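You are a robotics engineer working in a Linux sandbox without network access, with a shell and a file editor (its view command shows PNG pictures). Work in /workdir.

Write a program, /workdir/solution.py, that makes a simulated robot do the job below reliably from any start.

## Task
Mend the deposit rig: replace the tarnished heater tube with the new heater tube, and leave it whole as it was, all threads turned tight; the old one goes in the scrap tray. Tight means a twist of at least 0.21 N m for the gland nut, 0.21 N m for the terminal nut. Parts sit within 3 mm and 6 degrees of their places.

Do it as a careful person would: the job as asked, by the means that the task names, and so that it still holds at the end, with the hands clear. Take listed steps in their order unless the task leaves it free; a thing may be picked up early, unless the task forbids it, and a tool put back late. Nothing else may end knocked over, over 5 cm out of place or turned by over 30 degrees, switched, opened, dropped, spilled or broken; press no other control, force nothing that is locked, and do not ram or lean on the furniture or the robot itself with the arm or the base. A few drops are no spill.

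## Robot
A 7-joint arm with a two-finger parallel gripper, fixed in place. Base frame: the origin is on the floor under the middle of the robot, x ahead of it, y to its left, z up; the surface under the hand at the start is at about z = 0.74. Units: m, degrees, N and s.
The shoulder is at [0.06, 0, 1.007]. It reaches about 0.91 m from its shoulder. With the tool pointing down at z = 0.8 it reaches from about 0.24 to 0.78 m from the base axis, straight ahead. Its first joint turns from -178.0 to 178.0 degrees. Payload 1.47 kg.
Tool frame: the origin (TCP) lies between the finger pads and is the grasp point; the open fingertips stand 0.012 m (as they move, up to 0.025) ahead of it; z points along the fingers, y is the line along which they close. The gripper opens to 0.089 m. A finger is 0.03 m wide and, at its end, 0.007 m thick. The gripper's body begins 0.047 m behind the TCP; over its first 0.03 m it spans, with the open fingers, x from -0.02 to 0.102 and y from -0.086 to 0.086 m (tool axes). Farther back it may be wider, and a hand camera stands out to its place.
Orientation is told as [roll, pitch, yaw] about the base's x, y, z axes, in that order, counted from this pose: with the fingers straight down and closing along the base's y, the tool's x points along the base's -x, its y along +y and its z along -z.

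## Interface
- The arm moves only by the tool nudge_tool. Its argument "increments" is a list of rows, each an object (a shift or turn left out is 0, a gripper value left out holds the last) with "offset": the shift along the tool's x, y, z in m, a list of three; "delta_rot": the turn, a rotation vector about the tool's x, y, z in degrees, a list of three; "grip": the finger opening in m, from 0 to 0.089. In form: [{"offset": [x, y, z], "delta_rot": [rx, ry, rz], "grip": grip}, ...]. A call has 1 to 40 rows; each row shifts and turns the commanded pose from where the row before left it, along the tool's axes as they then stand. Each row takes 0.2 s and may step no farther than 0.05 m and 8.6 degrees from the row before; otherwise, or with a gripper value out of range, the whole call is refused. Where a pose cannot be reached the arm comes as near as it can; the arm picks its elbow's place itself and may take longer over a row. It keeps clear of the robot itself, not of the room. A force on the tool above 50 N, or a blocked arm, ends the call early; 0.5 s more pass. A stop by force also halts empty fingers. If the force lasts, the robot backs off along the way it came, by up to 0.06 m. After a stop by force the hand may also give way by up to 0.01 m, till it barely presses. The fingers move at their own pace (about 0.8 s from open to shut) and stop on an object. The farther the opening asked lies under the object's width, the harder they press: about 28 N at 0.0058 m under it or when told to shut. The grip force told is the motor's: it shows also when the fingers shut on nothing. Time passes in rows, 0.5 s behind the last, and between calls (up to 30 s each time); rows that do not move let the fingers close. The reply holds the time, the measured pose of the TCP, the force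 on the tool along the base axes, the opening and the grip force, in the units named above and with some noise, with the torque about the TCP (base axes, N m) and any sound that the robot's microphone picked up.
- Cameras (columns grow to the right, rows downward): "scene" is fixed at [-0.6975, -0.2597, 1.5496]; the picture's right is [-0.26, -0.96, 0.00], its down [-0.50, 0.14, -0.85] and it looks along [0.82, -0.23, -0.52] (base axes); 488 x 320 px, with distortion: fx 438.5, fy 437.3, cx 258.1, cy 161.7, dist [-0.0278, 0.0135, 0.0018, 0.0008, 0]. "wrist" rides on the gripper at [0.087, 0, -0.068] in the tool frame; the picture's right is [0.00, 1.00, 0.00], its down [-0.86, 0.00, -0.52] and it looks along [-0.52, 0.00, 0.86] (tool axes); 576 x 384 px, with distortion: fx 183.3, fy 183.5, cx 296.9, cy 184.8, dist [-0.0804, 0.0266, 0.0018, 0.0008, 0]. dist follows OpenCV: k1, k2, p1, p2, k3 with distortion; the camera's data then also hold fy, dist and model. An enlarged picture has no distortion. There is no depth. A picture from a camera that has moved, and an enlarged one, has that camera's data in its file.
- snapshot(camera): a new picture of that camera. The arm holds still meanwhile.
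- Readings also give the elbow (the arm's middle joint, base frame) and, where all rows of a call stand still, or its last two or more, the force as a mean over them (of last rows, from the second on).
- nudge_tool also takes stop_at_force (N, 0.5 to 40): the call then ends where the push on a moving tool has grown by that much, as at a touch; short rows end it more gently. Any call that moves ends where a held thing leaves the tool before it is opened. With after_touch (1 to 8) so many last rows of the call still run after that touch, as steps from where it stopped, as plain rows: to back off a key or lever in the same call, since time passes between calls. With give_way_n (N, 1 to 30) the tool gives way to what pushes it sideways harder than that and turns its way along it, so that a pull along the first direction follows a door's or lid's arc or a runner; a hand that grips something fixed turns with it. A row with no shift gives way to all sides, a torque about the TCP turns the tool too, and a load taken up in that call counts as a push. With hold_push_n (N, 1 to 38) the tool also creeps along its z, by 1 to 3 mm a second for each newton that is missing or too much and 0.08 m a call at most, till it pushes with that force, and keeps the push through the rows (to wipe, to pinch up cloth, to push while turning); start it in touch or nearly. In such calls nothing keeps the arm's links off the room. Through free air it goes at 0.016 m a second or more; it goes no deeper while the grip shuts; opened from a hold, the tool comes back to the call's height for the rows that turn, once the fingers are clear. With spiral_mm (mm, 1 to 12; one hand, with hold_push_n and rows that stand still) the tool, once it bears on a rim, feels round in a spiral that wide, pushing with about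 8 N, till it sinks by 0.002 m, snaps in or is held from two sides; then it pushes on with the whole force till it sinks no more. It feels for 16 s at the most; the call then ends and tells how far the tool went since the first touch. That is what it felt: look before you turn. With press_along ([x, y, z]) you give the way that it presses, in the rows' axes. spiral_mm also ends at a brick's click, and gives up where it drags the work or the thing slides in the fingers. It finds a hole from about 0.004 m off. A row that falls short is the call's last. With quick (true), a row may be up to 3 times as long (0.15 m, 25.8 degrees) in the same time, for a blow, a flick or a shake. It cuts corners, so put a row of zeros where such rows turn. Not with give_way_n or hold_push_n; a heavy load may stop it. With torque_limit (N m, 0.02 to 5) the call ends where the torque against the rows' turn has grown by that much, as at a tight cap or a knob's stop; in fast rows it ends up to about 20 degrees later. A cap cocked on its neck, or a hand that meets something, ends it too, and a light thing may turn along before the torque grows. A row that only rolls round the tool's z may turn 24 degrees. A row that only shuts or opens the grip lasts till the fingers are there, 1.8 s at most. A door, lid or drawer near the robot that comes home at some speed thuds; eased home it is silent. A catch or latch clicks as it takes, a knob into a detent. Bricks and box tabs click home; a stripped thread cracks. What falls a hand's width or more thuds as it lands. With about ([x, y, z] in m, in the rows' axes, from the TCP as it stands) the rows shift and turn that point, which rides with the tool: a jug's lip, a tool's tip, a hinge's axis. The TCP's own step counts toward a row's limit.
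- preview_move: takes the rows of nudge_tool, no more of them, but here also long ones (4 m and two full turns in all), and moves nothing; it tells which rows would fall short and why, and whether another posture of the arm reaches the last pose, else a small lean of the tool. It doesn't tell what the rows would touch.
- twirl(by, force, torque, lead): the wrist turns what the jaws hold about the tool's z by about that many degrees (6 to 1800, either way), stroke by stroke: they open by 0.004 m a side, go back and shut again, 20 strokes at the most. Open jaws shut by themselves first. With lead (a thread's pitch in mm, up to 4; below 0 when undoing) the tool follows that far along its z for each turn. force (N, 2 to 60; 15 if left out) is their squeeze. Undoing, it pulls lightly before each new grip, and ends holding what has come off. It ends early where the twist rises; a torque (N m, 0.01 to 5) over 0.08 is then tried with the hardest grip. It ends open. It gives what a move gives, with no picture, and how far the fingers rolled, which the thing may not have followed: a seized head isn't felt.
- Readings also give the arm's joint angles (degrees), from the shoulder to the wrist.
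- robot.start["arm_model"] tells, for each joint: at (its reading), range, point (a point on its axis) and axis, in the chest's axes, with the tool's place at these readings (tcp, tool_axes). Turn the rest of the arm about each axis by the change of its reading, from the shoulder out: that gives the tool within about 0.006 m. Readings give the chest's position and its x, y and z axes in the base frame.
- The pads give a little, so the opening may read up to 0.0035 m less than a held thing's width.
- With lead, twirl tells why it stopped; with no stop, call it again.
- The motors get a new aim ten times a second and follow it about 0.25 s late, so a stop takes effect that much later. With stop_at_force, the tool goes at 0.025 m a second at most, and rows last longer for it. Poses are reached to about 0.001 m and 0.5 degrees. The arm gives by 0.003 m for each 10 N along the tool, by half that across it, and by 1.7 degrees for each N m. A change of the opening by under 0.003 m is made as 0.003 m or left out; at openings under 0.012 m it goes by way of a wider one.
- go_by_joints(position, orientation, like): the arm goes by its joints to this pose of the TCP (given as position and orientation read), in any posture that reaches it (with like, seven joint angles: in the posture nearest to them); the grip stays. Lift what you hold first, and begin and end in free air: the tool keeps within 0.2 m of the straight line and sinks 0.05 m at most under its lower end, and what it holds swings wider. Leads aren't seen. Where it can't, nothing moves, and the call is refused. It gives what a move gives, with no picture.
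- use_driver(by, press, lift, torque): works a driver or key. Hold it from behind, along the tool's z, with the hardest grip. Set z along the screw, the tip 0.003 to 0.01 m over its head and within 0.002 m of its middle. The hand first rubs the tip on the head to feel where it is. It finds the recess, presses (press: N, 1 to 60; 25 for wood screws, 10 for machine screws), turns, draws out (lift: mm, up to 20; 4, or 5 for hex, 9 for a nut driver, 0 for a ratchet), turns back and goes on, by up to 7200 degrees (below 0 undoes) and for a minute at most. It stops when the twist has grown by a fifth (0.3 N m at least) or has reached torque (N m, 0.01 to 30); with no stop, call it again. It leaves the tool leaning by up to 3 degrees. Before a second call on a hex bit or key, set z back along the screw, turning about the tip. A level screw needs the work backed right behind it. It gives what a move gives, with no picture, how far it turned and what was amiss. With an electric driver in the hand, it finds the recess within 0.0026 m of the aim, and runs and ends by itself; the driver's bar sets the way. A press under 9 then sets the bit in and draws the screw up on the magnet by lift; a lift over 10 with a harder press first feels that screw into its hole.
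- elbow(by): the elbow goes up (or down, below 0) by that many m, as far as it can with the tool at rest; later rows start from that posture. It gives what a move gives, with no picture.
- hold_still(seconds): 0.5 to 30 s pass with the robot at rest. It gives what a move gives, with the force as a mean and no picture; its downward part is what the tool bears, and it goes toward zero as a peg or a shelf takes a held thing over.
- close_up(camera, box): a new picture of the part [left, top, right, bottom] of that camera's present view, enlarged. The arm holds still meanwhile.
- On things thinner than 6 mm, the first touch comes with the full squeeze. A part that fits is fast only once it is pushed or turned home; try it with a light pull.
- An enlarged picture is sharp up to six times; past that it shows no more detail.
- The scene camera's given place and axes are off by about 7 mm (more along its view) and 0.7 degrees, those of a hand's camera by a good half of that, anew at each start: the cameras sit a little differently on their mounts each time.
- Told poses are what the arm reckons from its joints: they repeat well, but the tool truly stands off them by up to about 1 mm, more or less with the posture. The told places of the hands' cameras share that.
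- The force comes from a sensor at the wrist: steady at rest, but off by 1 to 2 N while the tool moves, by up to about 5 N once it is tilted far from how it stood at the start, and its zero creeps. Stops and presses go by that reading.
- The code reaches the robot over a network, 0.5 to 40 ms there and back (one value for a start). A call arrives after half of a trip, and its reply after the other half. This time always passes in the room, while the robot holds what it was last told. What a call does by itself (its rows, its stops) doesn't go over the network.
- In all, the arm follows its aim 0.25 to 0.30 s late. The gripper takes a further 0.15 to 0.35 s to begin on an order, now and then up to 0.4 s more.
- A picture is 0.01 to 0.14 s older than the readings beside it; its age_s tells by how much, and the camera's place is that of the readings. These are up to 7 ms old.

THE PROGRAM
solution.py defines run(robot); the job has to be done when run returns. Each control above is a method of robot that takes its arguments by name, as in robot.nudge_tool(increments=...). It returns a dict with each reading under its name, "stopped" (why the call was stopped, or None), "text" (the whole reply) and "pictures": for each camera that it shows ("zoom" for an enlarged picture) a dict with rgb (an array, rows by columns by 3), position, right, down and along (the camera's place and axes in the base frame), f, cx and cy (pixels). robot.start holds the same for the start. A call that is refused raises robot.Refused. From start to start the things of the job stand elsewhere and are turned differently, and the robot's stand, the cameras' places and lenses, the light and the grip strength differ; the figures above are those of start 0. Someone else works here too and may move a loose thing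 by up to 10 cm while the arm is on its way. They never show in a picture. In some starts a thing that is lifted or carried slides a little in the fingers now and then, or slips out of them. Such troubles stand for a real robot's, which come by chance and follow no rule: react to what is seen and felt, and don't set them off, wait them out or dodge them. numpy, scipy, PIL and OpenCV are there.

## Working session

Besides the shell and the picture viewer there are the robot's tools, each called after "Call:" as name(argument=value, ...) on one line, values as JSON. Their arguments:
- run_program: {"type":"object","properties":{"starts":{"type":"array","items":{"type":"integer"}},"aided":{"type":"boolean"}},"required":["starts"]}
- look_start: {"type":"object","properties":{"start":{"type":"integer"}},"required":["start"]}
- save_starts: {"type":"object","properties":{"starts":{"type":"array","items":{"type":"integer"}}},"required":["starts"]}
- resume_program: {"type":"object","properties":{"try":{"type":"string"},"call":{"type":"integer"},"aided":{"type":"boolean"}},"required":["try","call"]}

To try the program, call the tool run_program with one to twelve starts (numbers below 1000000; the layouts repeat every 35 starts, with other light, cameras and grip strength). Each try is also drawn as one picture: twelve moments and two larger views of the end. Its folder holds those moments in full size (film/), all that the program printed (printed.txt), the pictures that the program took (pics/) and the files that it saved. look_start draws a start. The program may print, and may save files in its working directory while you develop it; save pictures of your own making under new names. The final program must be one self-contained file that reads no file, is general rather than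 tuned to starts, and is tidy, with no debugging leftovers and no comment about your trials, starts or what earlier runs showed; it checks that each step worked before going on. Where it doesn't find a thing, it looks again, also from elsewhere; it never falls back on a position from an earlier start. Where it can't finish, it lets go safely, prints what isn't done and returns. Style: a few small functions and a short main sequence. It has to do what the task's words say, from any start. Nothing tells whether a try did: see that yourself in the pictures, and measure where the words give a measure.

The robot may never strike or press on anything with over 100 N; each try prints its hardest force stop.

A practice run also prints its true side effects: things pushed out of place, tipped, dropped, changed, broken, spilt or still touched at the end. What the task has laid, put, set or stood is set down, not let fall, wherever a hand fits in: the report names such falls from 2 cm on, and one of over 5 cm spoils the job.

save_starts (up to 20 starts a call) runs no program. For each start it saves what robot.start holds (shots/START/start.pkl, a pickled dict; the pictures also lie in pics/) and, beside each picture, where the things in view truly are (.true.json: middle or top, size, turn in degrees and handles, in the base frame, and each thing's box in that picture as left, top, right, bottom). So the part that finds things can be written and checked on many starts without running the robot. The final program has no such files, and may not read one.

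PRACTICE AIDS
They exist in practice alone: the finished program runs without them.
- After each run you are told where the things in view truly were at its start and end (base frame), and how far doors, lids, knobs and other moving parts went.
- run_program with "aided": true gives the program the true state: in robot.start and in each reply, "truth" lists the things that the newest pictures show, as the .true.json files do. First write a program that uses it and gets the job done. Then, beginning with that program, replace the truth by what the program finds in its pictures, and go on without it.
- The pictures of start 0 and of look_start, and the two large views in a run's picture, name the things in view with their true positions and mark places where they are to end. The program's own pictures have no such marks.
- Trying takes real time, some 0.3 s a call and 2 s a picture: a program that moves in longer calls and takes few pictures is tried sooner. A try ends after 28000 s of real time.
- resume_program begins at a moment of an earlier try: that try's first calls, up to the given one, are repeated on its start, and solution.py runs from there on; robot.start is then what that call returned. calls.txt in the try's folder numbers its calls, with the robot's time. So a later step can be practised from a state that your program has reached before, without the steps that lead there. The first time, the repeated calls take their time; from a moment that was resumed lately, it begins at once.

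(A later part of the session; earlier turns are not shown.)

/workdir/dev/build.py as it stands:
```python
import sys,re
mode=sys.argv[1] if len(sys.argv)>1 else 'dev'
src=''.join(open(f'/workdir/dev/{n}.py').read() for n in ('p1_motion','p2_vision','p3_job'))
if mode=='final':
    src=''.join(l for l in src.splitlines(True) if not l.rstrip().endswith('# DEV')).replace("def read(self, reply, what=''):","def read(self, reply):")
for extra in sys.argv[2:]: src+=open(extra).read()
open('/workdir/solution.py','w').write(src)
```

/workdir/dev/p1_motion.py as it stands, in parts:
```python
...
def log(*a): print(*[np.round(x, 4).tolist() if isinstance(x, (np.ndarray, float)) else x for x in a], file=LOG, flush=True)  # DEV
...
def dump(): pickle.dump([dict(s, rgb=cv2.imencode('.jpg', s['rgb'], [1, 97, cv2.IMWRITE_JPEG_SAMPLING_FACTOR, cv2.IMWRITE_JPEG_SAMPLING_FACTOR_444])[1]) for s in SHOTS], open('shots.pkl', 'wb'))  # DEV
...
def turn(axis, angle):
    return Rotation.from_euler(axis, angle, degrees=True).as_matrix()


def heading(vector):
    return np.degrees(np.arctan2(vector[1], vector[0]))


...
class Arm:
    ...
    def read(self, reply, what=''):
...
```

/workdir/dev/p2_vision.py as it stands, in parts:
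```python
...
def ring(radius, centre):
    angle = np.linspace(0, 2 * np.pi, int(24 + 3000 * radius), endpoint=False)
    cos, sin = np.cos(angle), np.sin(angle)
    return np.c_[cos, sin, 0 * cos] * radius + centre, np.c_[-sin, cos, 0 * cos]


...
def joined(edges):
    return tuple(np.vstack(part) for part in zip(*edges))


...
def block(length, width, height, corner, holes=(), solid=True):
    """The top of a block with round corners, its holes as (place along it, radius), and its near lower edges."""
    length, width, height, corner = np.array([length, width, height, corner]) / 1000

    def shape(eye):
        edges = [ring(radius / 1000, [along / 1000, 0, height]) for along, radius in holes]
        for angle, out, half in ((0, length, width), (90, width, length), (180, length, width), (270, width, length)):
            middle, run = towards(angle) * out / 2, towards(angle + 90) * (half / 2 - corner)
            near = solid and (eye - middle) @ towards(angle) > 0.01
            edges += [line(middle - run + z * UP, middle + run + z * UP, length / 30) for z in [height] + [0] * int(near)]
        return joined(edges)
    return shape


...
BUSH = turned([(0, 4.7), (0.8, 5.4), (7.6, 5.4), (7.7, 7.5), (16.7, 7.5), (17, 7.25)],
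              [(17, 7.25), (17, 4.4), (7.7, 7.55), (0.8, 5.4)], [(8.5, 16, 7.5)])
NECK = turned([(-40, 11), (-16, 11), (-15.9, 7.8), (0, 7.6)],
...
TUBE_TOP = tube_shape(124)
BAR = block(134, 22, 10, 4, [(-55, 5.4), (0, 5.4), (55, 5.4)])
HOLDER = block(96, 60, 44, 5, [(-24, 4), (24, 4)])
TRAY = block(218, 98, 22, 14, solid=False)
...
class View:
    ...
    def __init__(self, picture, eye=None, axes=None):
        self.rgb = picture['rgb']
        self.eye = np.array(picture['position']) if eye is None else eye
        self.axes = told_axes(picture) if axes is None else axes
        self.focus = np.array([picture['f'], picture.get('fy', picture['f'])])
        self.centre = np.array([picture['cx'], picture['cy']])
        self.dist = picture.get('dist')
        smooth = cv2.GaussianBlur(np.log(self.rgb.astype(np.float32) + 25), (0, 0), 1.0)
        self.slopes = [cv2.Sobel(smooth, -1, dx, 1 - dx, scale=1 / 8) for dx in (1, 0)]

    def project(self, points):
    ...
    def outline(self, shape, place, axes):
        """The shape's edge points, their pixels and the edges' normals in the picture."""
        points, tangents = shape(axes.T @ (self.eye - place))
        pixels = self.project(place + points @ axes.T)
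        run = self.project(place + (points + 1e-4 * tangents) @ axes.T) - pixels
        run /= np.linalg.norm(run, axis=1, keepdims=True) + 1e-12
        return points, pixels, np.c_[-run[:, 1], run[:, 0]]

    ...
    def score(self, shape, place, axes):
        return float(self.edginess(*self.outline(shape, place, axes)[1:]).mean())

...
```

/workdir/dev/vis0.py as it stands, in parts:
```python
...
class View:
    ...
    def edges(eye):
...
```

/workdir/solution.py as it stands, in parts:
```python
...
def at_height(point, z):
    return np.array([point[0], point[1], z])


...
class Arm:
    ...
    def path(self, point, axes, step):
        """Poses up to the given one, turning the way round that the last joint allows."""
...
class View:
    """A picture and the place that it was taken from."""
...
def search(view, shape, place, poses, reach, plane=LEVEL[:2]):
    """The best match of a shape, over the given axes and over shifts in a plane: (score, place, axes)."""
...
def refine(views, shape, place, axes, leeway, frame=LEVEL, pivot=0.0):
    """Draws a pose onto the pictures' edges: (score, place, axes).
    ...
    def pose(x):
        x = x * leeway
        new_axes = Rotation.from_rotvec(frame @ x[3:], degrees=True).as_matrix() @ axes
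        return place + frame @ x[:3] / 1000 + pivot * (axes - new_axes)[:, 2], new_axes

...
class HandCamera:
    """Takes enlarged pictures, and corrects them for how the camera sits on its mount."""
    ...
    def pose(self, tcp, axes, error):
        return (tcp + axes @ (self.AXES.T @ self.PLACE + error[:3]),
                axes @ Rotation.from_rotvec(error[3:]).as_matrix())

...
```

```bash
cd /workdir
grep -A60 'put back the bus bar' runs/023_start4/log.txt | sed -n '14,46p' | cut -c1-200; cat > dev/off.py <<'E'
"""offline helpers"""
import sys,pickle,glob,os,numpy as np,cv2
os.chdir('/workdir/dev'); sys.path.insert(0,'/workdir')
import solution as S
np.set_printoptions(precision=2,suppress=True,linewidth=200)
def load(d):
    d=glob.glob(f'/workdir/runs/*{d}*')[0]
    L=pickle.load(open(d+'/shots.pkl','rb'))
    for s in L: s['rgb']=cv2.imdecode(s['rgb'],1)
    return L
def view(s,error=None):
    pic=dict(rgb=s['rgb'],f=s['focus'][0],fy=s['focus'][1],cx=s['centre'][0],cy=s['centre'][1],dist=s['dist'])
    v=S.View(pic,s['eye'],s['axes']); v.tcp=s['tcp']; v.tool=s['tool']; v.told=s['tool']@S.HandCamera.AXES
    if error is not None: v.eye,v.axes=S.HandCamera.pose(S.HandCamera,v.tcp,v.told,error)
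    return v
E
cat > dev/t3.py <<'E'
from off import *
from scipy.optimize import least_squares
HC=S.HandCamera
for d in ['022_start3','023_start0','023_start1','023_start2','023_start4']:
    L=load(d); V=[view(s,np.zeros(6)) for s in L[2:8]]
    post=np.array(L[2]['truth']['terminal nut']['centre']); post[2]=.9
    loc=[]
    for v in V:
        _,p,_=S.search(v,S.NUT,post,[S.LEVEL],0.015)
        for k in range(3): sc,p,a=S.refine([v],S.NUT,p,S.LEVEL,[8,8,8,1,1,0])
        loc.append(v.axes.T@(p-v.eye))
    def res(x):
        out=[]
        for v,l in zip(V,loc):
            e,a=HC.pose(HC,v.tcp,v.told,x[:6]); out.append((e+a@l-S.at_height(x[6:],.9))/0.0004)
        return np.r_[np.ravel(out),x[:3]/.004,x[3:6]/.007]
    f=least_squares(res,np.r_[np.zeros(6),post[:2]],x_scale=1e-3)
    print(d,f.x[:6]*1000,(f.x[6:]-post[:2])*1000); print((f.fun[:18]*.4).reshape(6,3).T)
    err=f.x[:6]
    for s in L[9:]:
        for ft in s['fits'][:1]:
            name={'NUT':'terminal nut','BAR':'bus bar','GLAND':'gland nut','BUSH':'insulator bush'}.get(ft['shape'][0])
            if not name: continue
            v=view(s,err); t=s['truth'][name]; sh=getattr(S,ft['shape'][0])
            held=np.linalg.norm(ft['p']-v.tcp)<0.05
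            if not held: continue
            off=v.tool.T@(ft['p0']-v.tcp); off[1]=0
            sc,p,a=S.search(v,sh,v.tcp+v.tool@off,[ft['a0']],0.012,v.tool[:,[0,2]].T)
            for k in range(2): sc,p,a=S.refine([v],sh,p,a,[4,1,4,0.5,2,0],v.tool,0.01)
            print('   ',s['n'],name,'%.2f'%sc,'off',v.tool.T@(p-v.tcp)*1000,'z',np.degrees(v.tool.T@a[:,2])[:2],'err',v.tool.T@(p-[*t['centre'][:2],(sum(t['foot_top_z'])-t['size'][2])/2])*1000, t['tilt'])
E
cd dev && time python3 t3.py
```

```text
   .  t 819.1 [0.3992, -0.0783, 0.984] [-0.1, 0.0, 89.6] F [-0.4, 0.0, -2.3] T [0.0, -0.05, -0.02] w 0.0221 27.5 q7 77.8  
   .  t 822.0 [0.6649, 0.0693, 0.9845] [-0.1, 1.1, 179.8] F [0.1, -0.1, -1.3] T [0.01, -0.01, -0.01] w 0.0221 27.8 q7 8.9  
   .  t 822.8 [0.6643, 0.069, 0.9614] [-0.1, 1.2, 179.6] F [-0.5, -0.1, -1.1] T [0.01, -0.07, -0.02] w 0.0221 27.9 q7 9.1  
   .  t 823.8 [0.6639, 0.0694, 0.9604] [-0.1, 1.1, 179.7] F [-0.4, -0.1, -1.4] T [0.0, -0.06, -0.01] w 0.0221 27.3 q7 9.1  
hold bus bar 0.8108 was [0.3965, -0.1739, 26.1245] is [1.4751, 0.0906, 25.2553] z [0.0134, -0.0031, -0.9999] [0.6659, 0.0693, 0.9352] [[0.664, 0.07, 0.938], [0.932, 0.945], 0.0, 1]
   .  t 824.7 [0.6634, 0.0698, 0.9481] [-0.4, 0.7, -179.8] F [-0.3, -0.4, -1.6] T [0.04, -0.05, -0.01] w 0.0221 27.6 q7 8.5  
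   .  t 825.7 [0.663, 0.0696, 0.9475] [-0.4, 0.6, -179.8] F [0.1, 0.1, -2.0] T [-0.02, 0.01, -0.01] w 0.0221 27.9 q7 8.5  
hold bus bar 0.8157 was [1.4751, 0.0906, 25.2553] is [1.9624, 0.1876, 24.8936] z [0.0086, -0.0041, -1.0] [0.6652, 0.0696, 0.9226] [[0.663, 0.07, 0.925], [0.92, 0.931], 0.0, 1]
   .  t 826.5 [0.6631, 0.0697, 0.9437] [-0.4, 0.7, -179.9] F [-0.1, 0.0, -1.4] T [-0.01, -0.02, -0.01] w 0.0221 27.6 q7 8.5  
   .  t 828.1 [0.6639, 0.0696, 0.9367] [-0.4, 0.8, -179.9] F [2.5, -0.2, -2.3] T [-0.04, -0.13, -0.02] w 0.0221 27.4 q7 8.6 STOP stopped in row 5: the force on the tool changed by as much as was asked
lowered bus bar [0.0, 0.0, 0.0] [0.6662, 0.0696, 0.9118]
   .  t 829.0 [0.6635, 0.0695, 0.9442] [-0.4, 0.6, -179.8] F [-0.2, -0.4, -1.3] T [0.05, -0.03, -0.01] w 0.0221 28.3 q7 8.5  
   .  t 830.8 [0.6639, 0.0696, 0.9341] [-0.4, 0.6, -179.8] F [-0.3, 0.1, -2.0] T [-0.03, -0.05, -0.01] w 0.0221 27.2 q7 8.5  
   .  t 831.6 [0.6639, 0.0697, 0.9357] [-0.4, 0.6, -179.8] F [-0.6, -0.2, -1.8] T [0.02, -0.09, -0.01] w 0.0221 27.8 q7 8.5  
   .  t 833.6 [0.6642, 0.0691, 0.9172] [-0.4, 0.6, -179.8] F [-0.4, 0.5, -1.3] T [-0.05, -0.1, -0.01] w 0.0221 28.2 q7 8.5 STOP stopped in row 7: the force on the tool changed by as much as was asked 
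lowered bus bar [0.001, 0.0, 0.0] [0.6664, 0.0691, 0.8923]
   .  t 834.4 [0.6639, 0.0693, 0.9187] [-0.4, 0.9, -179.9] F [4.9, 0.0, -3.3] T [-0.04, -0.2, -0.02] w 0.0221 27.3 q7 8.7  
   .  t 835.5 [0.664, 0.0698, 0.9173] [-0.3, 0.9, -179.9] F [3.3, -0.7, -1.4] T [0.04, -0.11, 0.0] w 0.0221 27.5 q7 8.7 STOP stopped in row 3: the force on the tool changed by as much as was asked 
lowered bus bar [0.0005, 0.0009, 0.0] [0.6664, 0.0697, 0.8924]
   .  t 836.3 [0.664, 0.07, 0.9178] [-0.3, 1.0, -180.0] F [6.2, -0.6, -3.4] T [0.03, -0.13, 0.0] w 0.0221 27.9 q7 8.8  
   .  t 837.5 [0.6639, 0.07, 0.9173] [-0.4, 1.4, -179.9] F [2.8, -0.9, -1.4] T [0.05, -0.11, 0.0] w 0.0221 28.2 q7 8.8 STOP stopped in row 3: the force on the tool changed by as much as was asked 
lowered bus bar [-0.0005, 0.0009, 0.0] [0.6665, 0.07, 0.8925]
   .  t 838.2 [0.6637, 0.0698, 0.9186] [-0.3, 1.1, -179.9] F [9.8, 0.9, -4.8] T [0.03, -0.25, -0.01] w 0.0221 27.6 q7 8.8  
   .  t 839.4 [0.6639, 0.0698, 0.9173] [-0.3, 1.2, -180.0] F [4.5, 0.0, -1.1] T [0.07, -0.11, 0.0] w 0.0221 27.2 q7 8.8 STOP stopped in row 3: the force on the tool changed by as much as was asked 
lowered bus bar [-0.001, 0.0, 0.0] [0.6664, 0.0697, 0.8925]
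   .  t 840.2 [0.6637, 0.0692, 0.9184] [-0.3, 1.3, -179.9] F [7.0, 1.1, -4.2] T [0.0, -0.23, -0.01] w 0.0221 28.2 q7 8.7  
   .  t 841.4 [0.6638, 0.0692, 0.9171] [-0.3, 1.5, -180.0] F [4.7, 0.6, -1.7] T [-0.03, -0.12, -0.01] w 0.0221 28.0 q7 8.7 STOP stopped in row 3: the force on the tool changed by as much as was asked 
lowered bus bar [-0.0005, -0.0009, 0.0] [0.6664, 0.0691, 0.8923]
   .  t 842.1 [0.6639, 0.0692, 0.9175] [-0.2, 0.9, -180.0] F [6.0, 1.0, -3.9] T [-0.03, -0.19, -0.01] w 0.0221 28.1 q7 8.8  
   .  t 843.3 [0.664, 0.0692, 0.917] [-0.1, 0.7, -180.0] F [1.1, -0.1, -0.9] T [0.0, -0.03, -0.01] w 0.0221 28.3 q7 8.8 STOP stopped in row 3: the force on the tool changed by as much as was asked 
lowered bus bar [0.0005, -0.0009, 0.0] [0.6663, 0.0691, 0.8921]
   .  t 844.1 [0.6644, 0.0704, 0.9196] [-0.1, 0.8, -180.0] F [-0.7, 0.1, -1.9] T [-0.02, -0.1, -0.01] w 0.0221 27.7 q7 8.9  
   .  t 845.3 [0.6642, 0.0699, 0.9171] [-0.1, 0.7, -180.0] F [-0.3, 0.0, -1.6] T [-0.01, -0.02, -0.01] w 0.0221 27.9 q7 8.9 STOP stopped in row 3: the force on the tool changed by as much as was asked
022_start3 [ 1.39 -1.28  0.59  4.99 -1.88 -1.6 ] [-0.57  0.57]
[[-0.15 -0.04  0.14  0.06 -0.03  0.03]
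 [-0.08  0.02 -0.03  0.01  0.1  -0.01]
 [-0.17 -0.2   0.09  0.14  0.2  -0.05]]
    10 terminal nut 0.81 off [-0.18 -0.13 27.37] z [0.33 0.73] err [-0.54 -0.21 -0.33] 1
    12 bus bar 0.80 off [ 1.3  -0.12 26.46] z [0.23 0.33] err [ 0.21  0.56 -1.24] 0
    14 gland nut 0.86 off [ 0.35 -0.22 32.7 ] z [-0.27  0.56] err [-0.14  0.16  0.09] 1
    16 insulator bush 0.81 off [-0.95  0.03 35.89] z [ 0.56 -0.53] err [-1.25  0.81  0.49] 0
023_start0 [ 0.43 -3.73 -0.53 -1.2   2.55  1.39] [0.34 0.18]
[[-0.2  -0.17  0.29  0.12  0.08 -0.12]
 [ 0.   -0.15  0.16 -0.11 -0.09  0.18]
 [-0.43  0.03  0.02  0.26  0.12  0.02]]
    10 terminal nut 0.79 off [-0.06  0.21 28.49] z [0.17 0.34] err [-0.86  0.44 -0.11] 0
    12 bus bar 0.81 off [ 0.48  0.14 26.32] z [-0.11 -0.14] err [ 0.84  0.57 -1.08] 0
    14 gland nut 0.85 off [-0.13  0.74 41.94] z [ 0.86 -1.56] err [-0.74  0.81 -0.05] 2
023_start1 [ 1.05  1.19  2.55 -4.18 -0.76 -0.76] [0.21 0.15]
[[ 0.1   0.18  0.   -0.21  0.08 -0.15]
 [-0.21  0.06 -0.04  0.03  0.07  0.09]
 [-0.71  0.06  0.31  0.15  0.15  0.05]]
    10 terminal nut 0.81 off [ 0.6   0.12 27.47] z [ 0.02 -0.  ] err [-0.39  0.63 -0.24] 0
    12 bus bar 0.82 off [ 0.17 -0.01 26.87] z [-0.01  0.19] err [-0.19 -0.02 -1.13] 0
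    14 gland nut 0.87 off [-0.82  0.05 35.45] z [0.36 0.17] err [-0.27 -0.17 -0.16] 1
    16 insulator bush 0.82 off [-0.76  0.11 36.17] z [-0.07 -0.03] err [-1.53  0.2   0.46] 0
    30 insulator bush 0.77 off [-0.    0.02 35.02] z [-0.38  0.29] err [-0.3   0.3   0.42] 0
    31 insulator bush 0.78 off [-0.26 -0.02 35.24] z [-0.22  0.52] err [-1.01 -0.1   0.74] 0
    32 insulator bush 0.78 off [-0.22 -0.04 35.2 ] z [-0.31  0.57] err [-0.5  0.7  1.1] 2
    35 gland nut 0.86 off [ 0.15  0.07 32.71] z [-0.02  0.06] err [-0.75  0.18 -0.09] 0
    36 gland nut 0.84 off [ 0.25  0.06 32.63] z [-0.06  0.02] err [-0.1   0.22  0.33] 0
    37 gland nut 0.84 off [ 0.22  0.05 32.62] z [-0.02  0.1 ] err [-0.56  0.51 -0.48] 0
    40 bus bar 0.83 off [ 0.9   0.06 26.03] z [-0.01  0.15] err [ 0.71 -0.02 -0.97] 0
    41 bus bar 0.83 off [ 0.79  0.08 26.26] z [0.07 0.24] err [ 0.19 -0.11 -0.74] 0
    42 bus bar 0.83 off [ 0.78  0.07 26.24] z [0.   0.21] err [ 0.42 -0.26 -1.27] 0
    45 terminal nut 0.81 off [-0.83  0.09 27.88] z [0.19 0.09] err [-0.22  0.37 -0.31] 0
    46 terminal nut 0.82 off [-0.75  0.07 27.87] z [0.05 0.1 ] err [ 0.26 -0.5  -0.63] 0
    47 terminal nut 0.81 off [-0.79  0.06 27.88] z [0.1  0.14] err [-0.85 -0.29 -0.32] 0
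023_start2 [ 2.67  2.32  2.57 -1.13 -0.98 -1.42] [ 0.24 -0.09]
[[-0.11  0.09  0.01 -0.07 -0.    0.08]
 [-0.07 -0.02 -0.1   0.06  0.05  0.08]
 [-0.1  -0.01  0.23  0.14  0.24 -0.5 ]]
    10 terminal nut 0.80 off [-0.13  0.05 28.11] z [ 1.5  -0.59] err [-0.37  0.3  -0.39] 1
    12 bus bar 0.76 off [ 0.92 -0.08 27.38] z [0.14 0.01] err [ 0.39 -0.02 -1.02] 0
    14 gland nut 0.84 off [ 0.63  0.07 35.09] z [ 0.47 -0.34] err [ 0.3   0.43 -0.11] 1
023_start4 [ 2.11  4.46  2.93 -2.53 -1.81 -1.77] [-0.14 -0.16]
[[-0.08 -0.16  0.21  0.12  0.06 -0.15]
 [-0.22 -0.23  0.27  0.12  0.21 -0.16]
 [-0.39 -0.35  0.31  0.16  0.28 -0.01]]
    10 terminal nut 0.81 off [-0.39 -0.1  28.67] z [0.46 0.8 ] err [-0.18 -0.17 -0.13] 2
    12 bus bar 0.77 off [ 0.58 -0.15 26.12] z [0.16 0.25] err [ 0.99  0.51 -1.18] 0
    14 gland nut 0.82 off [-0.14 -0.11 33.7 ] z [-0.04  0.32] err [-0.17 -0.62 -0.1 ] 1
    16 insulator bush 0.80 off [-0.87 -0.01 35.13] z [ 0.11 -0.27] err [-0.41  0.04  0.34] 0
    30 insulator bush 0.76 off [-0.09 -0.03 35.1 ] z [-0.1   0.02] err [-0.3  -0.05  0.5 ] 0
    31 insulator bush 0.77 off [-0.49 -0.09 35.52] z [-0.02  0.4 ] err [-1.32  0.78  0.73] 2
    32 insulator bush 0.77 off [-0.49 -0.1  35.53] z [-0.06  0.41] err [-1.34  0.58  1.24] 2
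    34 insulator bush 0.76 off [-0.14 -0.13 35.4 ] z [-1.68  0.53] err [-1.68  1.14  0.65] 3
    35 insulator bush 0.76 off [-0.17 -0.12 35.41] z [-1.56  0.49] err [-0.74  0.6   0.88] 3
    38 gland nut 0.81 off [ 0.21  0.06 32.46] z [ 0.37 -0.22] err [ 0.28  0.13 -0.44] 0
    39 gland nut 0.81 off [ 0.05  0.05 32.57] z [ 0.4  -0.12] err [-0.29  0.85 -0.03] 1
    40 gland nut 0.81 off [ 0.03  0.05 32.62] z [ 0.38 -0.12] err [-0.71  0.95 -0.49] 1
    43 bus bar 0.79 off [ 1.09 -0.07 25.85] z [-0.15  0.05] err [ 1.41 -0.06 -1.35] 0
    44 bus bar 0.82 off [ 0.77  0.03 26.2 ] z [ 0.16 -0.19] err [ 1.18  0.6  -0.69] 1
    45 bus bar 0.82 off [ 0.85  0.09 26.22] z [ 0.03 -0.24] err [ 1.16  0.35 -0.78] 1
    47 bus bar 0.81 off [ 0.8   0.06 25.9 ] z [ 0.5  -0.06] err [ 0.82  0.7  -0.81] 1
    48 bus bar 0.82 off [ 0.84  0.07 25.77] z [ 0.38 -0.33] err [ 0.22  0.74 -0.96] 1
    50 bus bar 0.81 off [ 0.69  0.1  25.55] z [ 0.93 -0.13] err [ 0.8   0.59 -0.75] 0
    51 bus bar 0.81 off [ 0.81  0.11 25.34] z [ 0.75 -0.62] err [ 0.79  1.03 -0.97] 1
real	0m13.034s
user	0m12.616s
sys	0m1.058s
```

```bash
cd /workdir/dev && cat >> off.py <<'E'
from scipy.optimize import least_squares
HC=S.HandCamera
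def calib(L):
    V=[view(s,np.zeros(6)) for s in L[2:8]]
    post=np.array(L[2]['truth']['terminal nut']['centre']); post[2]=.9
    loc=[]
    for v in V:
        _,p,_=S.search(v,S.NUT,post,[S.LEVEL],0.015)
        for k in range(3): sc,p,a=S.refine([v],S.NUT,p,S.LEVEL,[8,8,8,1,1,0])
        loc.append(v.axes.T@(p-v.eye))
    def res(x):
        out=[]
        for v,l in zip(V,loc):
            e,a=HC.pose(HC,v.tcp,v.told,x[:6]); out.append((e+a@l-S.at_height(x[6:],.9))/0.0004)
        return np.r_[np.ravel(out),x[:3]/.004,x[3:6]/.007]
    return least_squares(res,np.r_[np.zeros(6),post[:2]],x_scale=1e-3).x[:6]
def overlay(v,shape,p,a,k=3,box=None):
    im=cv2.resize(v.rgb[:,:,::-1],None,fx=k,fy=k,interpolation=cv2.INTER_CUBIC)
    for u,w in (v.outline(shape,p,a)[1]+.5)*k-.5:
        if abs(u)<9000 and abs(w)<9000: cv2.circle(im,(int(u*16),int(w*16)),20,(0,255,255),-1,cv2.LINE_AA,4)
    return im if box is None else im[box[1]*k:box[3]*k,box[0]*k:box[2]*k]
E
cat > t4.py <<'E'
from off import *
ims=[]
for d,n in (('023_start1',40),('023_start4',43)):
    L=load(d); err=calib(L); s=L[n]; v=view(s,err); ft=s['fits'][0]
    p=ft['p'].copy(); p[2]=.74
    sc,p,a=S.search(v,S.BAR,p,[ft['a0']],.004)
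    sc,p,a=S.refine([v],S.BAR,p,a,[2,2,0,0,0,2])
    ims.append(overlay(v,S.BAR,p,a,4,(200,0,380,384)))
cv2.imwrite('/workdir/pics/s.png',np.hstack(ims))
E
python3 t4.py
```

```text
(no output)
```

View /workdir/pics/s.png

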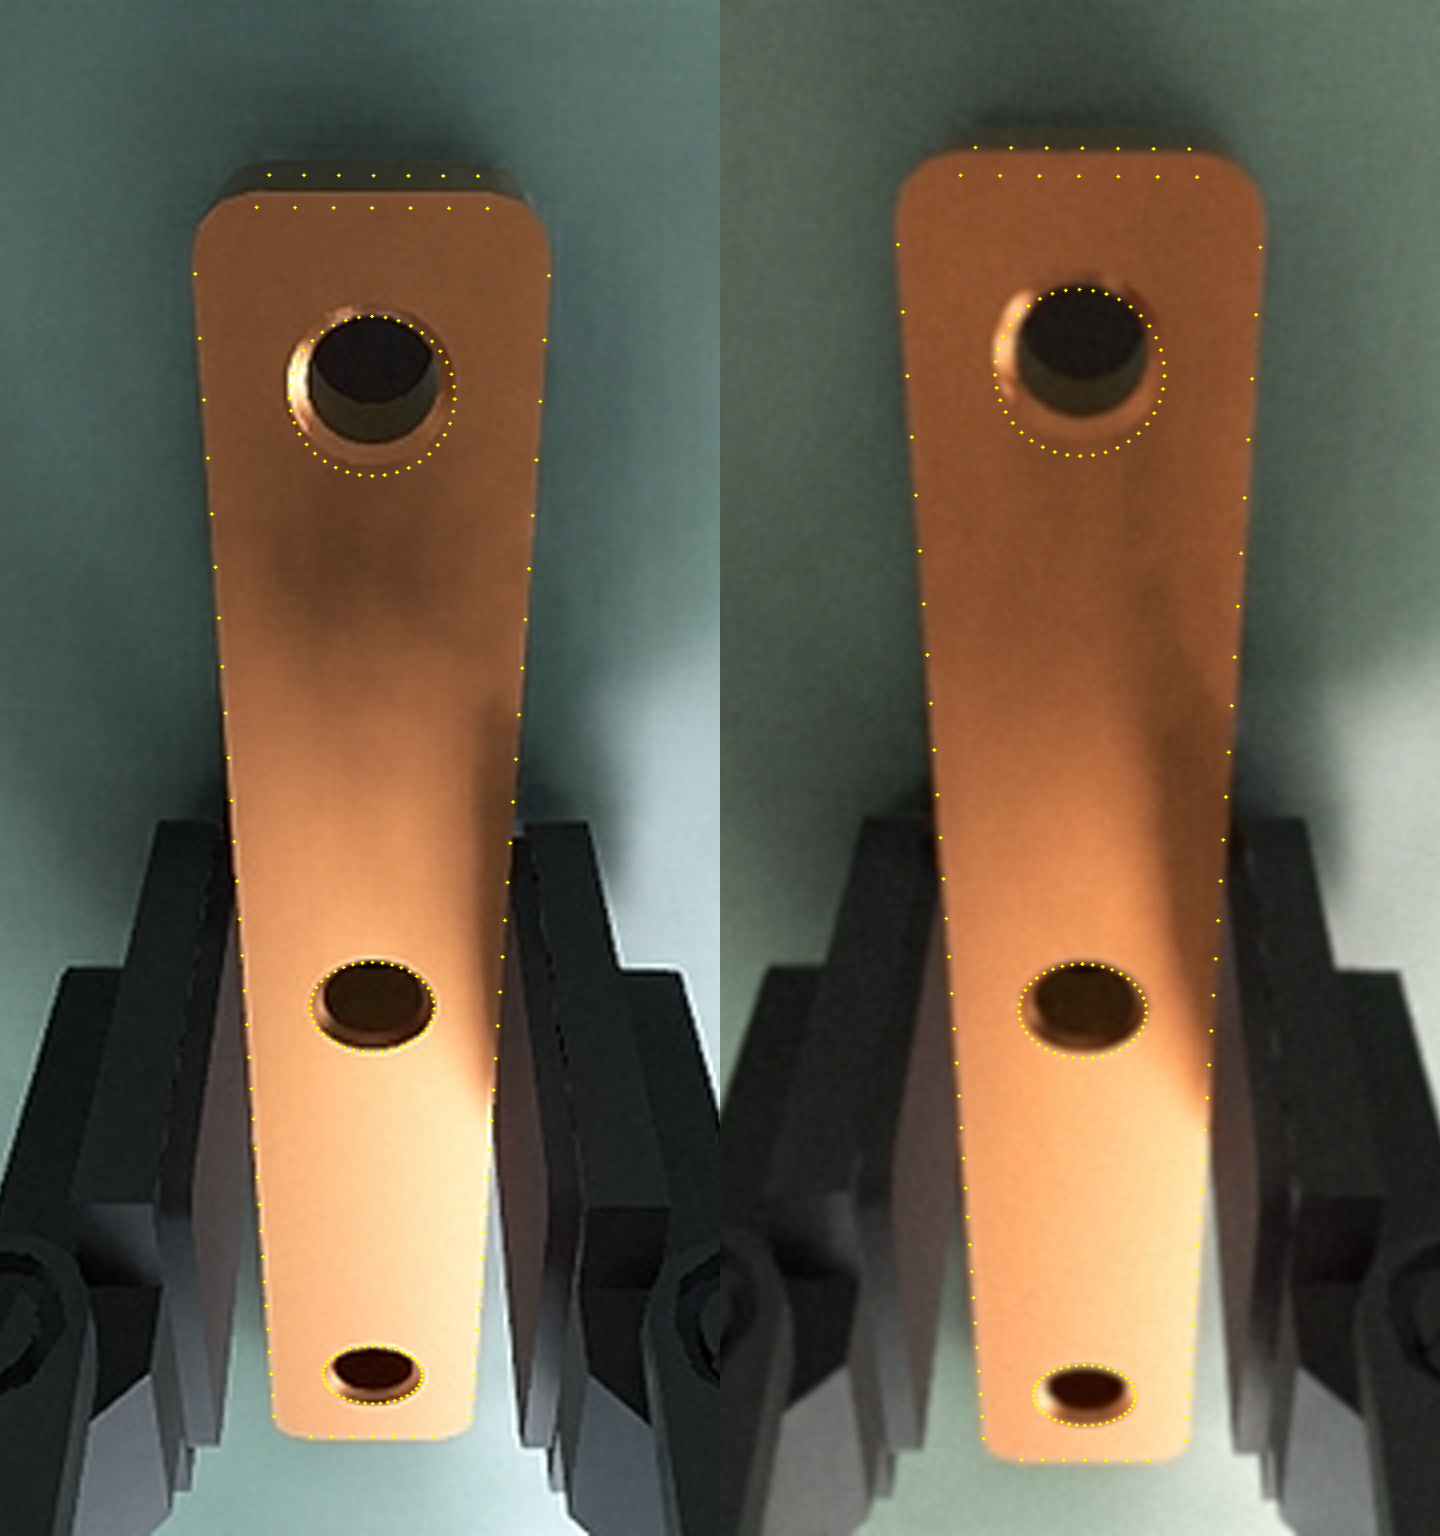

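```bash
cd /workdir/dev && cat > t5.py <<'E'
from off import *
import matplotlib; matplotlib.use('Agg'); import matplotlib.pyplot as plt
E
python3 t5.py 2>&1 | tail -1; cat > t5.py <<'E'
from off import *
runs=['022_start3','023_start0','023_start1','023_start2','023_start4']
data={}
for d in runs:
    L=load(d); err=calib(L)
    for s in L[8:]:
        for ft in s['fits'][:1]:
            k=ft['shape'][0]
            name={'NUT':'terminal nut','BAR':'bus bar','GLAND':'gland nut','BUSH':'insulator bush'}.get(k)
            if not name or s['n']==8: continue
            t=s['truth'][name]; z=t['foot_top_z'][0]
            if t['tilt'] or round(z,3) not in (.74,.9,.89,.855,.857): continue
            v=view(s,err); sh=getattr(S,k) if k!='BAR' else S.block(134,22,10,4,[(-55,5.6),(0,5.6),(55,5.6)])
            p=np.array([*t['centre'][:2],z]); a=S.LEVEL if k!='BAR' else S.turn('z',S.heading(ft['a'][:,0]))
            sc,p,a=S.search(v,sh,p,[a],.003)
            sc,p,a=S.refine([v],sh,p,a,[2,2,0,0,0,2*(k=='BAR')])
            data.setdefault(k,[]).append((v,p,a,sc,np.linalg.norm(p-v.tcp)<.05))
pickle.dump(data,open('/workdir/data/known.pkl','wb'))
for k in data: print(k,len(data[k]),[round(d[3],2) for d in data[k]])
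def ringmap(k,hs,rs,centres=((0,0),)):
    M=np.zeros((len(hs),len(rs)))
    for v,p,a,sc,held in data[k]:
        for i,h in enumerate(hs):
            for j,r in enumerate(rs):
                sh=lambda eye:S.joined([S.ring(r/1000,[c[0]/1000,c[1]/1000,h/1000]) for c in centres])
                M[i,j]+=v.score(sh,p,a)/len(data[k])
    return M
hs=np.arange(7.8,10.5,.2); rs=np.arange(3.6,6.3,.2)
print(rs); M=ringmap('BAR',hs,rs,((-55,0),(0,0),(55,0)))
for h,m in zip(hs,M): print('%.1f'%h,m)
for ln in (133,133.5,134,134.5,135): print(ln,[round(np.mean([v.score(S.block(ln,w,10,4),p,a) for v,p,a,_,_ in data['BAR']]),3) for w in (21.6,21.8,22,22.2,22.4,22.6)])
hs=np.arange(14.4,17.5,.3); rs=np.arange(2.8,8,.25); print(rs); M=ringmap('BUSH',hs,rs)
for h,m in zip(hs,M): print('%.1f'%h,m)
E
time python3 t5.py
```

```text
ModuleNotFoundError: No module named 'matplotlib'
NUT 8 [0.75, 0.8, 0.78, 0.83, 0.81, 0.78, 0.73, 0.76]
BAR 10 [0.7, 0.74, 0.74, 0.8, 0.78, 0.74, 0.68, 0.73, 0.8, 0.73]
GLAND 11 [0.69, 0.74, 0.73, 0.83, 0.87, 0.73, 0.69, 0.69, 0.79, 0.82, 0.69]
BUSH 11 [0.63, 0.74, 0.69, 0.75, 0.76, 0.67, 0.66, 0.66, 0.73, 0.76, 0.64]
[3.6 3.8 4.  4.2 4.4 4.6 4.8 5.  5.2 5.4 5.6 5.8 6.  6.2]
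7.8 [0.68 0.71 0.73 0.73 0.72 0.7  0.66 0.62 0.59 0.57 0.54 0.5  0.45 0.39]
8.0 [0.7  0.72 0.74 0.75 0.74 0.72 0.68 0.63 0.61 0.59 0.55 0.51 0.45 0.39]
8.2 [0.71 0.74 0.76 0.77 0.76 0.74 0.7  0.65 0.63 0.61 0.57 0.52 0.46 0.39]
8.4 [0.72 0.75 0.77 0.78 0.77 0.76 0.72 0.66 0.65 0.62 0.58 0.53 0.47 0.4 ]
8.6 [0.73 0.76 0.78 0.78 0.78 0.77 0.73 0.68 0.67 0.64 0.6  0.55 0.48 0.4 ]
8.8 [0.73 0.76 0.78 0.79 0.79 0.77 0.73 0.69 0.69 0.66 0.62 0.57 0.5  0.41]
9.0 [0.72 0.76 0.78 0.79 0.79 0.77 0.73 0.7  0.7  0.68 0.65 0.59 0.51 0.42]
9.2 [0.72 0.76 0.78 0.79 0.79 0.77 0.73 0.71 0.71 0.7  0.67 0.61 0.54 0.44]
9.4 [0.71 0.75 0.78 0.79 0.79 0.77 0.73 0.71 0.72 0.71 0.68 0.63 0.56 0.46]
9.6 [0.7  0.74 0.77 0.79 0.79 0.77 0.73 0.71 0.72 0.71 0.7  0.65 0.58 0.47]
9.8 [0.69 0.73 0.76 0.78 0.79 0.77 0.73 0.71 0.72 0.72 0.7  0.66 0.59 0.49]
10.0 [0.69 0.72 0.76 0.78 0.78 0.76 0.72 0.7  0.72 0.72 0.71 0.67 0.6  0.5 ]
10.2 [0.68 0.71 0.74 0.77 0.77 0.75 0.72 0.7  0.72 0.72 0.71 0.67 0.6  0.51]
10.4 [0.66 0.7  0.73 0.76 0.76 0.75 0.72 0.71 0.71 0.72 0.7  0.66 0.6  0.52]
133 [np.float64(0.754), np.float64(0.765), np.float64(0.773), np.float64(0.777), np.float64(0.778), np.float64(0.775)]
133.5 [np.float64(0.768), np.float64(0.778), np.float64(0.785), np.float64(0.79), np.float64(0.79), np.float64(0.788)]
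134 [np.float64(0.78), np.float64(0.791), np.float64(0.798), np.float64(0.801), np.float64(0.801), np.float64(0.799)]
134.5 [np.float64(0.788), np.float64(0.798), np.float64(0.805), np.float64(0.808), np.float64(0.808), np.float64(0.806)]
135 [np.float64(0.789), np.float64(0.799), np.float64(0.806), np.float64(0.808), np.float64(0.808), np.float64(0.805)]
[2.8  3.05 3.3  3.55 3.8  4.05 4.3  4.55 4.8  5.05 5.3  5.55 5.8  6.05 6.3  6.55 6.8  7.05 7.3  7.55 7.8 ]
14.4 [0.57 0.55 0.52 0.48 0.41 0.35 0.32 0.28 0.26 0.26 0.26 0.34 0.38 0.36 0.28 0.22 0.21 0.22 0.26 0.33 0.35]
14.7 [0.59 0.57 0.57 0.54 0.45 0.38 0.32 0.27 0.25 0.26 0.27 0.31 0.35 0.35 0.31 0.25 0.22 0.2  0.26 0.33 0.37]
15.0 [0.59 0.6  0.62 0.57 0.51 0.39 0.3  0.27 0.26 0.26 0.29 0.27 0.3  0.32 0.32 0.28 0.22 0.2  0.28 0.35 0.4 ]
15.3 [0.56 0.63 0.66 0.61 0.52 0.4  0.32 0.29 0.28 0.29 0.27 0.25 0.23 0.28 0.31 0.3  0.24 0.22 0.3  0.38 0.42]
15.6 [0.51 0.65 0.71 0.63 0.48 0.43 0.37 0.33 0.32 0.31 0.27 0.22 0.18 0.2  0.28 0.3  0.3  0.27 0.33 0.41 0.43]
15.9 [0.48 0.63 0.71 0.6  0.46 0.46 0.45 0.39 0.37 0.32 0.26 0.18 0.13 0.12 0.21 0.3  0.35 0.36 0.38 0.43 0.43]
16.2 [0.47 0.56 0.63 0.56 0.47 0.48 0.51 0.51 0.41 0.32 0.22 0.14 0.1  0.09 0.13 0.25 0.39 0.48 0.45 0.45 0.41]
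16.5 [0.46 0.48 0.53 0.53 0.47 0.49 0.58 0.64 0.47 0.27 0.16 0.11 0.1  0.09 0.09 0.16 0.41 0.59 0.55 0.46 0.36]
16.8 [0.44 0.42 0.45 0.48 0.46 0.51 0.67 0.72 0.53 0.2  0.12 0.11 0.1  0.09 0.09 0.11 0.38 0.65 0.64 0.46 0.28]
17.1 [0.41 0.38 0.4  0.44 0.46 0.56 0.7  0.72 0.53 0.19 0.12 0.11 0.1  0.09 0.09 0.15 0.34 0.64 0.64 0.47 0.25]
17.4 [0.37 0.36 0.37 0.4  0.5  0.6  0.69 0.66 0.48 0.28 0.13 0.11 0.1  0.1  0.12 0.23 0.36 0.51 0.57 0.45 0.3 ]
real	0m8.215s
user	0m7.784s
sys	0m0.888s
```

```bash
cd /workdir && python3 - <<'E'
s=open('dev/p2_vision.py').read()
s=s.replace('''        smooth = cv2.GaussianBlur(np.log(self.rgb.astype(np.float32) + 25), (0, 0), 1.0)
        self.slopes = [cv2.Sobel(smooth, -1, dx, 1 - dx, scale=1 / 8) for dx in (1, 0)]
''','''        fine, coarse = (cv2.GaussianBlur(self.rgb.astype(np.float32), (0, 0), blur) for blur in (1.0, 5.0))
        self.slopes = [cv2.Sobel(fine, -1, dx, 1 - dx, scale=1 / 8) / (coarse + 25) for dx in (1, 0)]
''')
s=s.replace('''    """The top of a block with round corners, its holes as (place along it, radius), and its near lower edges."""''','''    """The top of a block with round corners and its near lower edges. In mm: holes as (along, height, radius)."""''')
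s=s.replace("edges = [ring(radius / 1000, [along / 1000, 0, height]) for along, radius in holes]","edges = [ring(radius / 1000, [along / 1000, 0, z / 1000]) for along, z, radius in holes]")
s=s.replace("BAR = block(134, 22, 10, 4, [(-55, 5.4), (0, 5.4), (55, 5.4)])","BAR = block(134, 22, 10, 4, [(along, *rim) for along in (-55, 0, 55) for rim in ((10, 5.4), (9, 4.3))])")
s=s.replace("[(-24, 4), (24, 4)])","[(-24, 44, 4), (24, 44, 4)])")
s=s.replace("[(17, 7.25), (17, 4.4), (7.7, 7.55), (0.8, 5.4)]","[(17, 7.2), (17, 4.45), (7.7, 7.55), (0.8, 5.4)]")
open('dev/p2_vision.py','w').write(s)
E
python3 dev/build.py dev; cd dev; sed -i "s/ if k!='BAR' else S.block(134,22,10,4,\[(-55,5.6),(0,5.6),(55,5.6)\])//" t5.py; sed -i '/^hs=np.arange(7.8/,$d' t5.py; cat >> t5.py <<'E'
for k in data:
    dz=[]
    for v,p,a,sc,held in data[k]:
        q,b=p,a
        for i in range(2): sc,q,b=S.refine([v],getattr(S,k),q,b,[8,8,8,1,1,1*(k=='BAR')])
        dz.append((q[2]-p[2])*1000)
    dz=np.array(dz); held=np.array([d[4] for d in data[k]])
    print(k,'hover',dz[~held],'held',dz[held],'mean %.2f sd %.2f'%(dz.mean(),dz.std()))
E
python3 t5.py
```

```text
NUT 8 [0.75, 0.8, 0.78, 0.82, 0.8, 0.78, 0.73, 0.76]
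BAR 10 [0.7, 0.74, 0.73, 0.87, 0.83, 0.74, 0.7, 0.73, 0.84, 0.8]
GLAND 11 [0.69, 0.74, 0.73, 0.82, 0.86, 0.73, 0.69, 0.69, 0.79, 0.82, 0.69]
BUSH 11 [0.63, 0.73, 0.69, 0.76, 0.77, 0.67, 0.66, 0.66, 0.72, 0.76, 0.64]
NUT hover [0.1  0.05 0.28 0.17 0.4  0.24 0.27] held [0.43] mean 0.24 sd 0.13
BAR hover [2.22 2.4  1.56 0.87 0.97 2.11 2.37 1.11] held [0.9  1.14] mean 1.57 sd 0.61
GLAND hover [-0.19 -0.45 -0.01 -0.45 -0.09 -0.26 -0.31 -0.34 -0.35] held [0.19 0.41] mean -0.17 sd 0.26
BUSH hover [-0.47 -0.58 -0.11 -0.36 -0.76 -0.63 -0.58 -0.38 -0.24] held [-0.14 -0.4 ] mean -0.42 sd 0.20
```

```bash
cd /workdir/dev && cat > t6.py <<'E'
from off import *
data=pickle.load(open('/workdir/data/known.pkl','rb'))
H=lambda d:[(al,*rim) for al in (-d,0,d) for rim in ((10,5.4),(9,4.3))]
def holes(d): return lambda eye:S.joined([S.ring(r/1000,[al/1000,0,z/1000]) for al,z,r in H(d)])
for name,sh in (('holes',holes(55)),('outline',S.block(134,22,10,4)),('top',S.block(134,22,10,4,solid=False)),('134.6 22.3',S.block(134.6,22.3,10,4)),('all 22.3',S.block(134.6,22.3,10,4,H(55))),('all 22.5',S.block(135,22.5,10,4,H(55)))):
    out=[]
    for v,p,a,sc,held in data['BAR']:
        q,b=p,a
        for i in range(2): sc,q,b=S.refine([v],sh,q,b,[8,8,8,1,1,1])
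        out.append((q[2]-p[2])*1000)
    print(name,np.array(out))
print([d[4] for d in data['BAR']])
ims=[overlay(v,S.BAR,p,a,4,(220,0,350,384)) for v,p,a,_,_ in [data['BAR'][k] for k in (0,1,3,4)]]
cv2.imwrite('/workdir/pics/s.png',np.hstack(ims))
E
python3 t6.py
```

```text
holes [2.99 2.64 2.46 0.5  0.7  1.1  3.1  2.98 0.24 0.79]
outline [1.46 1.8  1.34 1.42 1.08 1.26 1.37 1.89 2.19 1.57]
top [1.75 1.19 1.14 1.42 1.16 1.19 1.55 2.06 2.14 1.63]
134.6 22.3 [ 0.14  0.28 -0.62  0.04  0.21 -0.51 -0.03  0.38  0.67  0.63]
all 22.3 [1.31 1.5  0.87 0.26 0.54 0.25 1.11 1.58 0.45 0.71]
all 22.5 [ 0.6   0.79  0.29 -0.07  0.28 -0.26  0.51  0.95  0.13  0.44]
[np.False_, np.False_, np.False_, np.False_, np.True_, np.False_, np.False_, np.False_, np.False_, np.True_]
```

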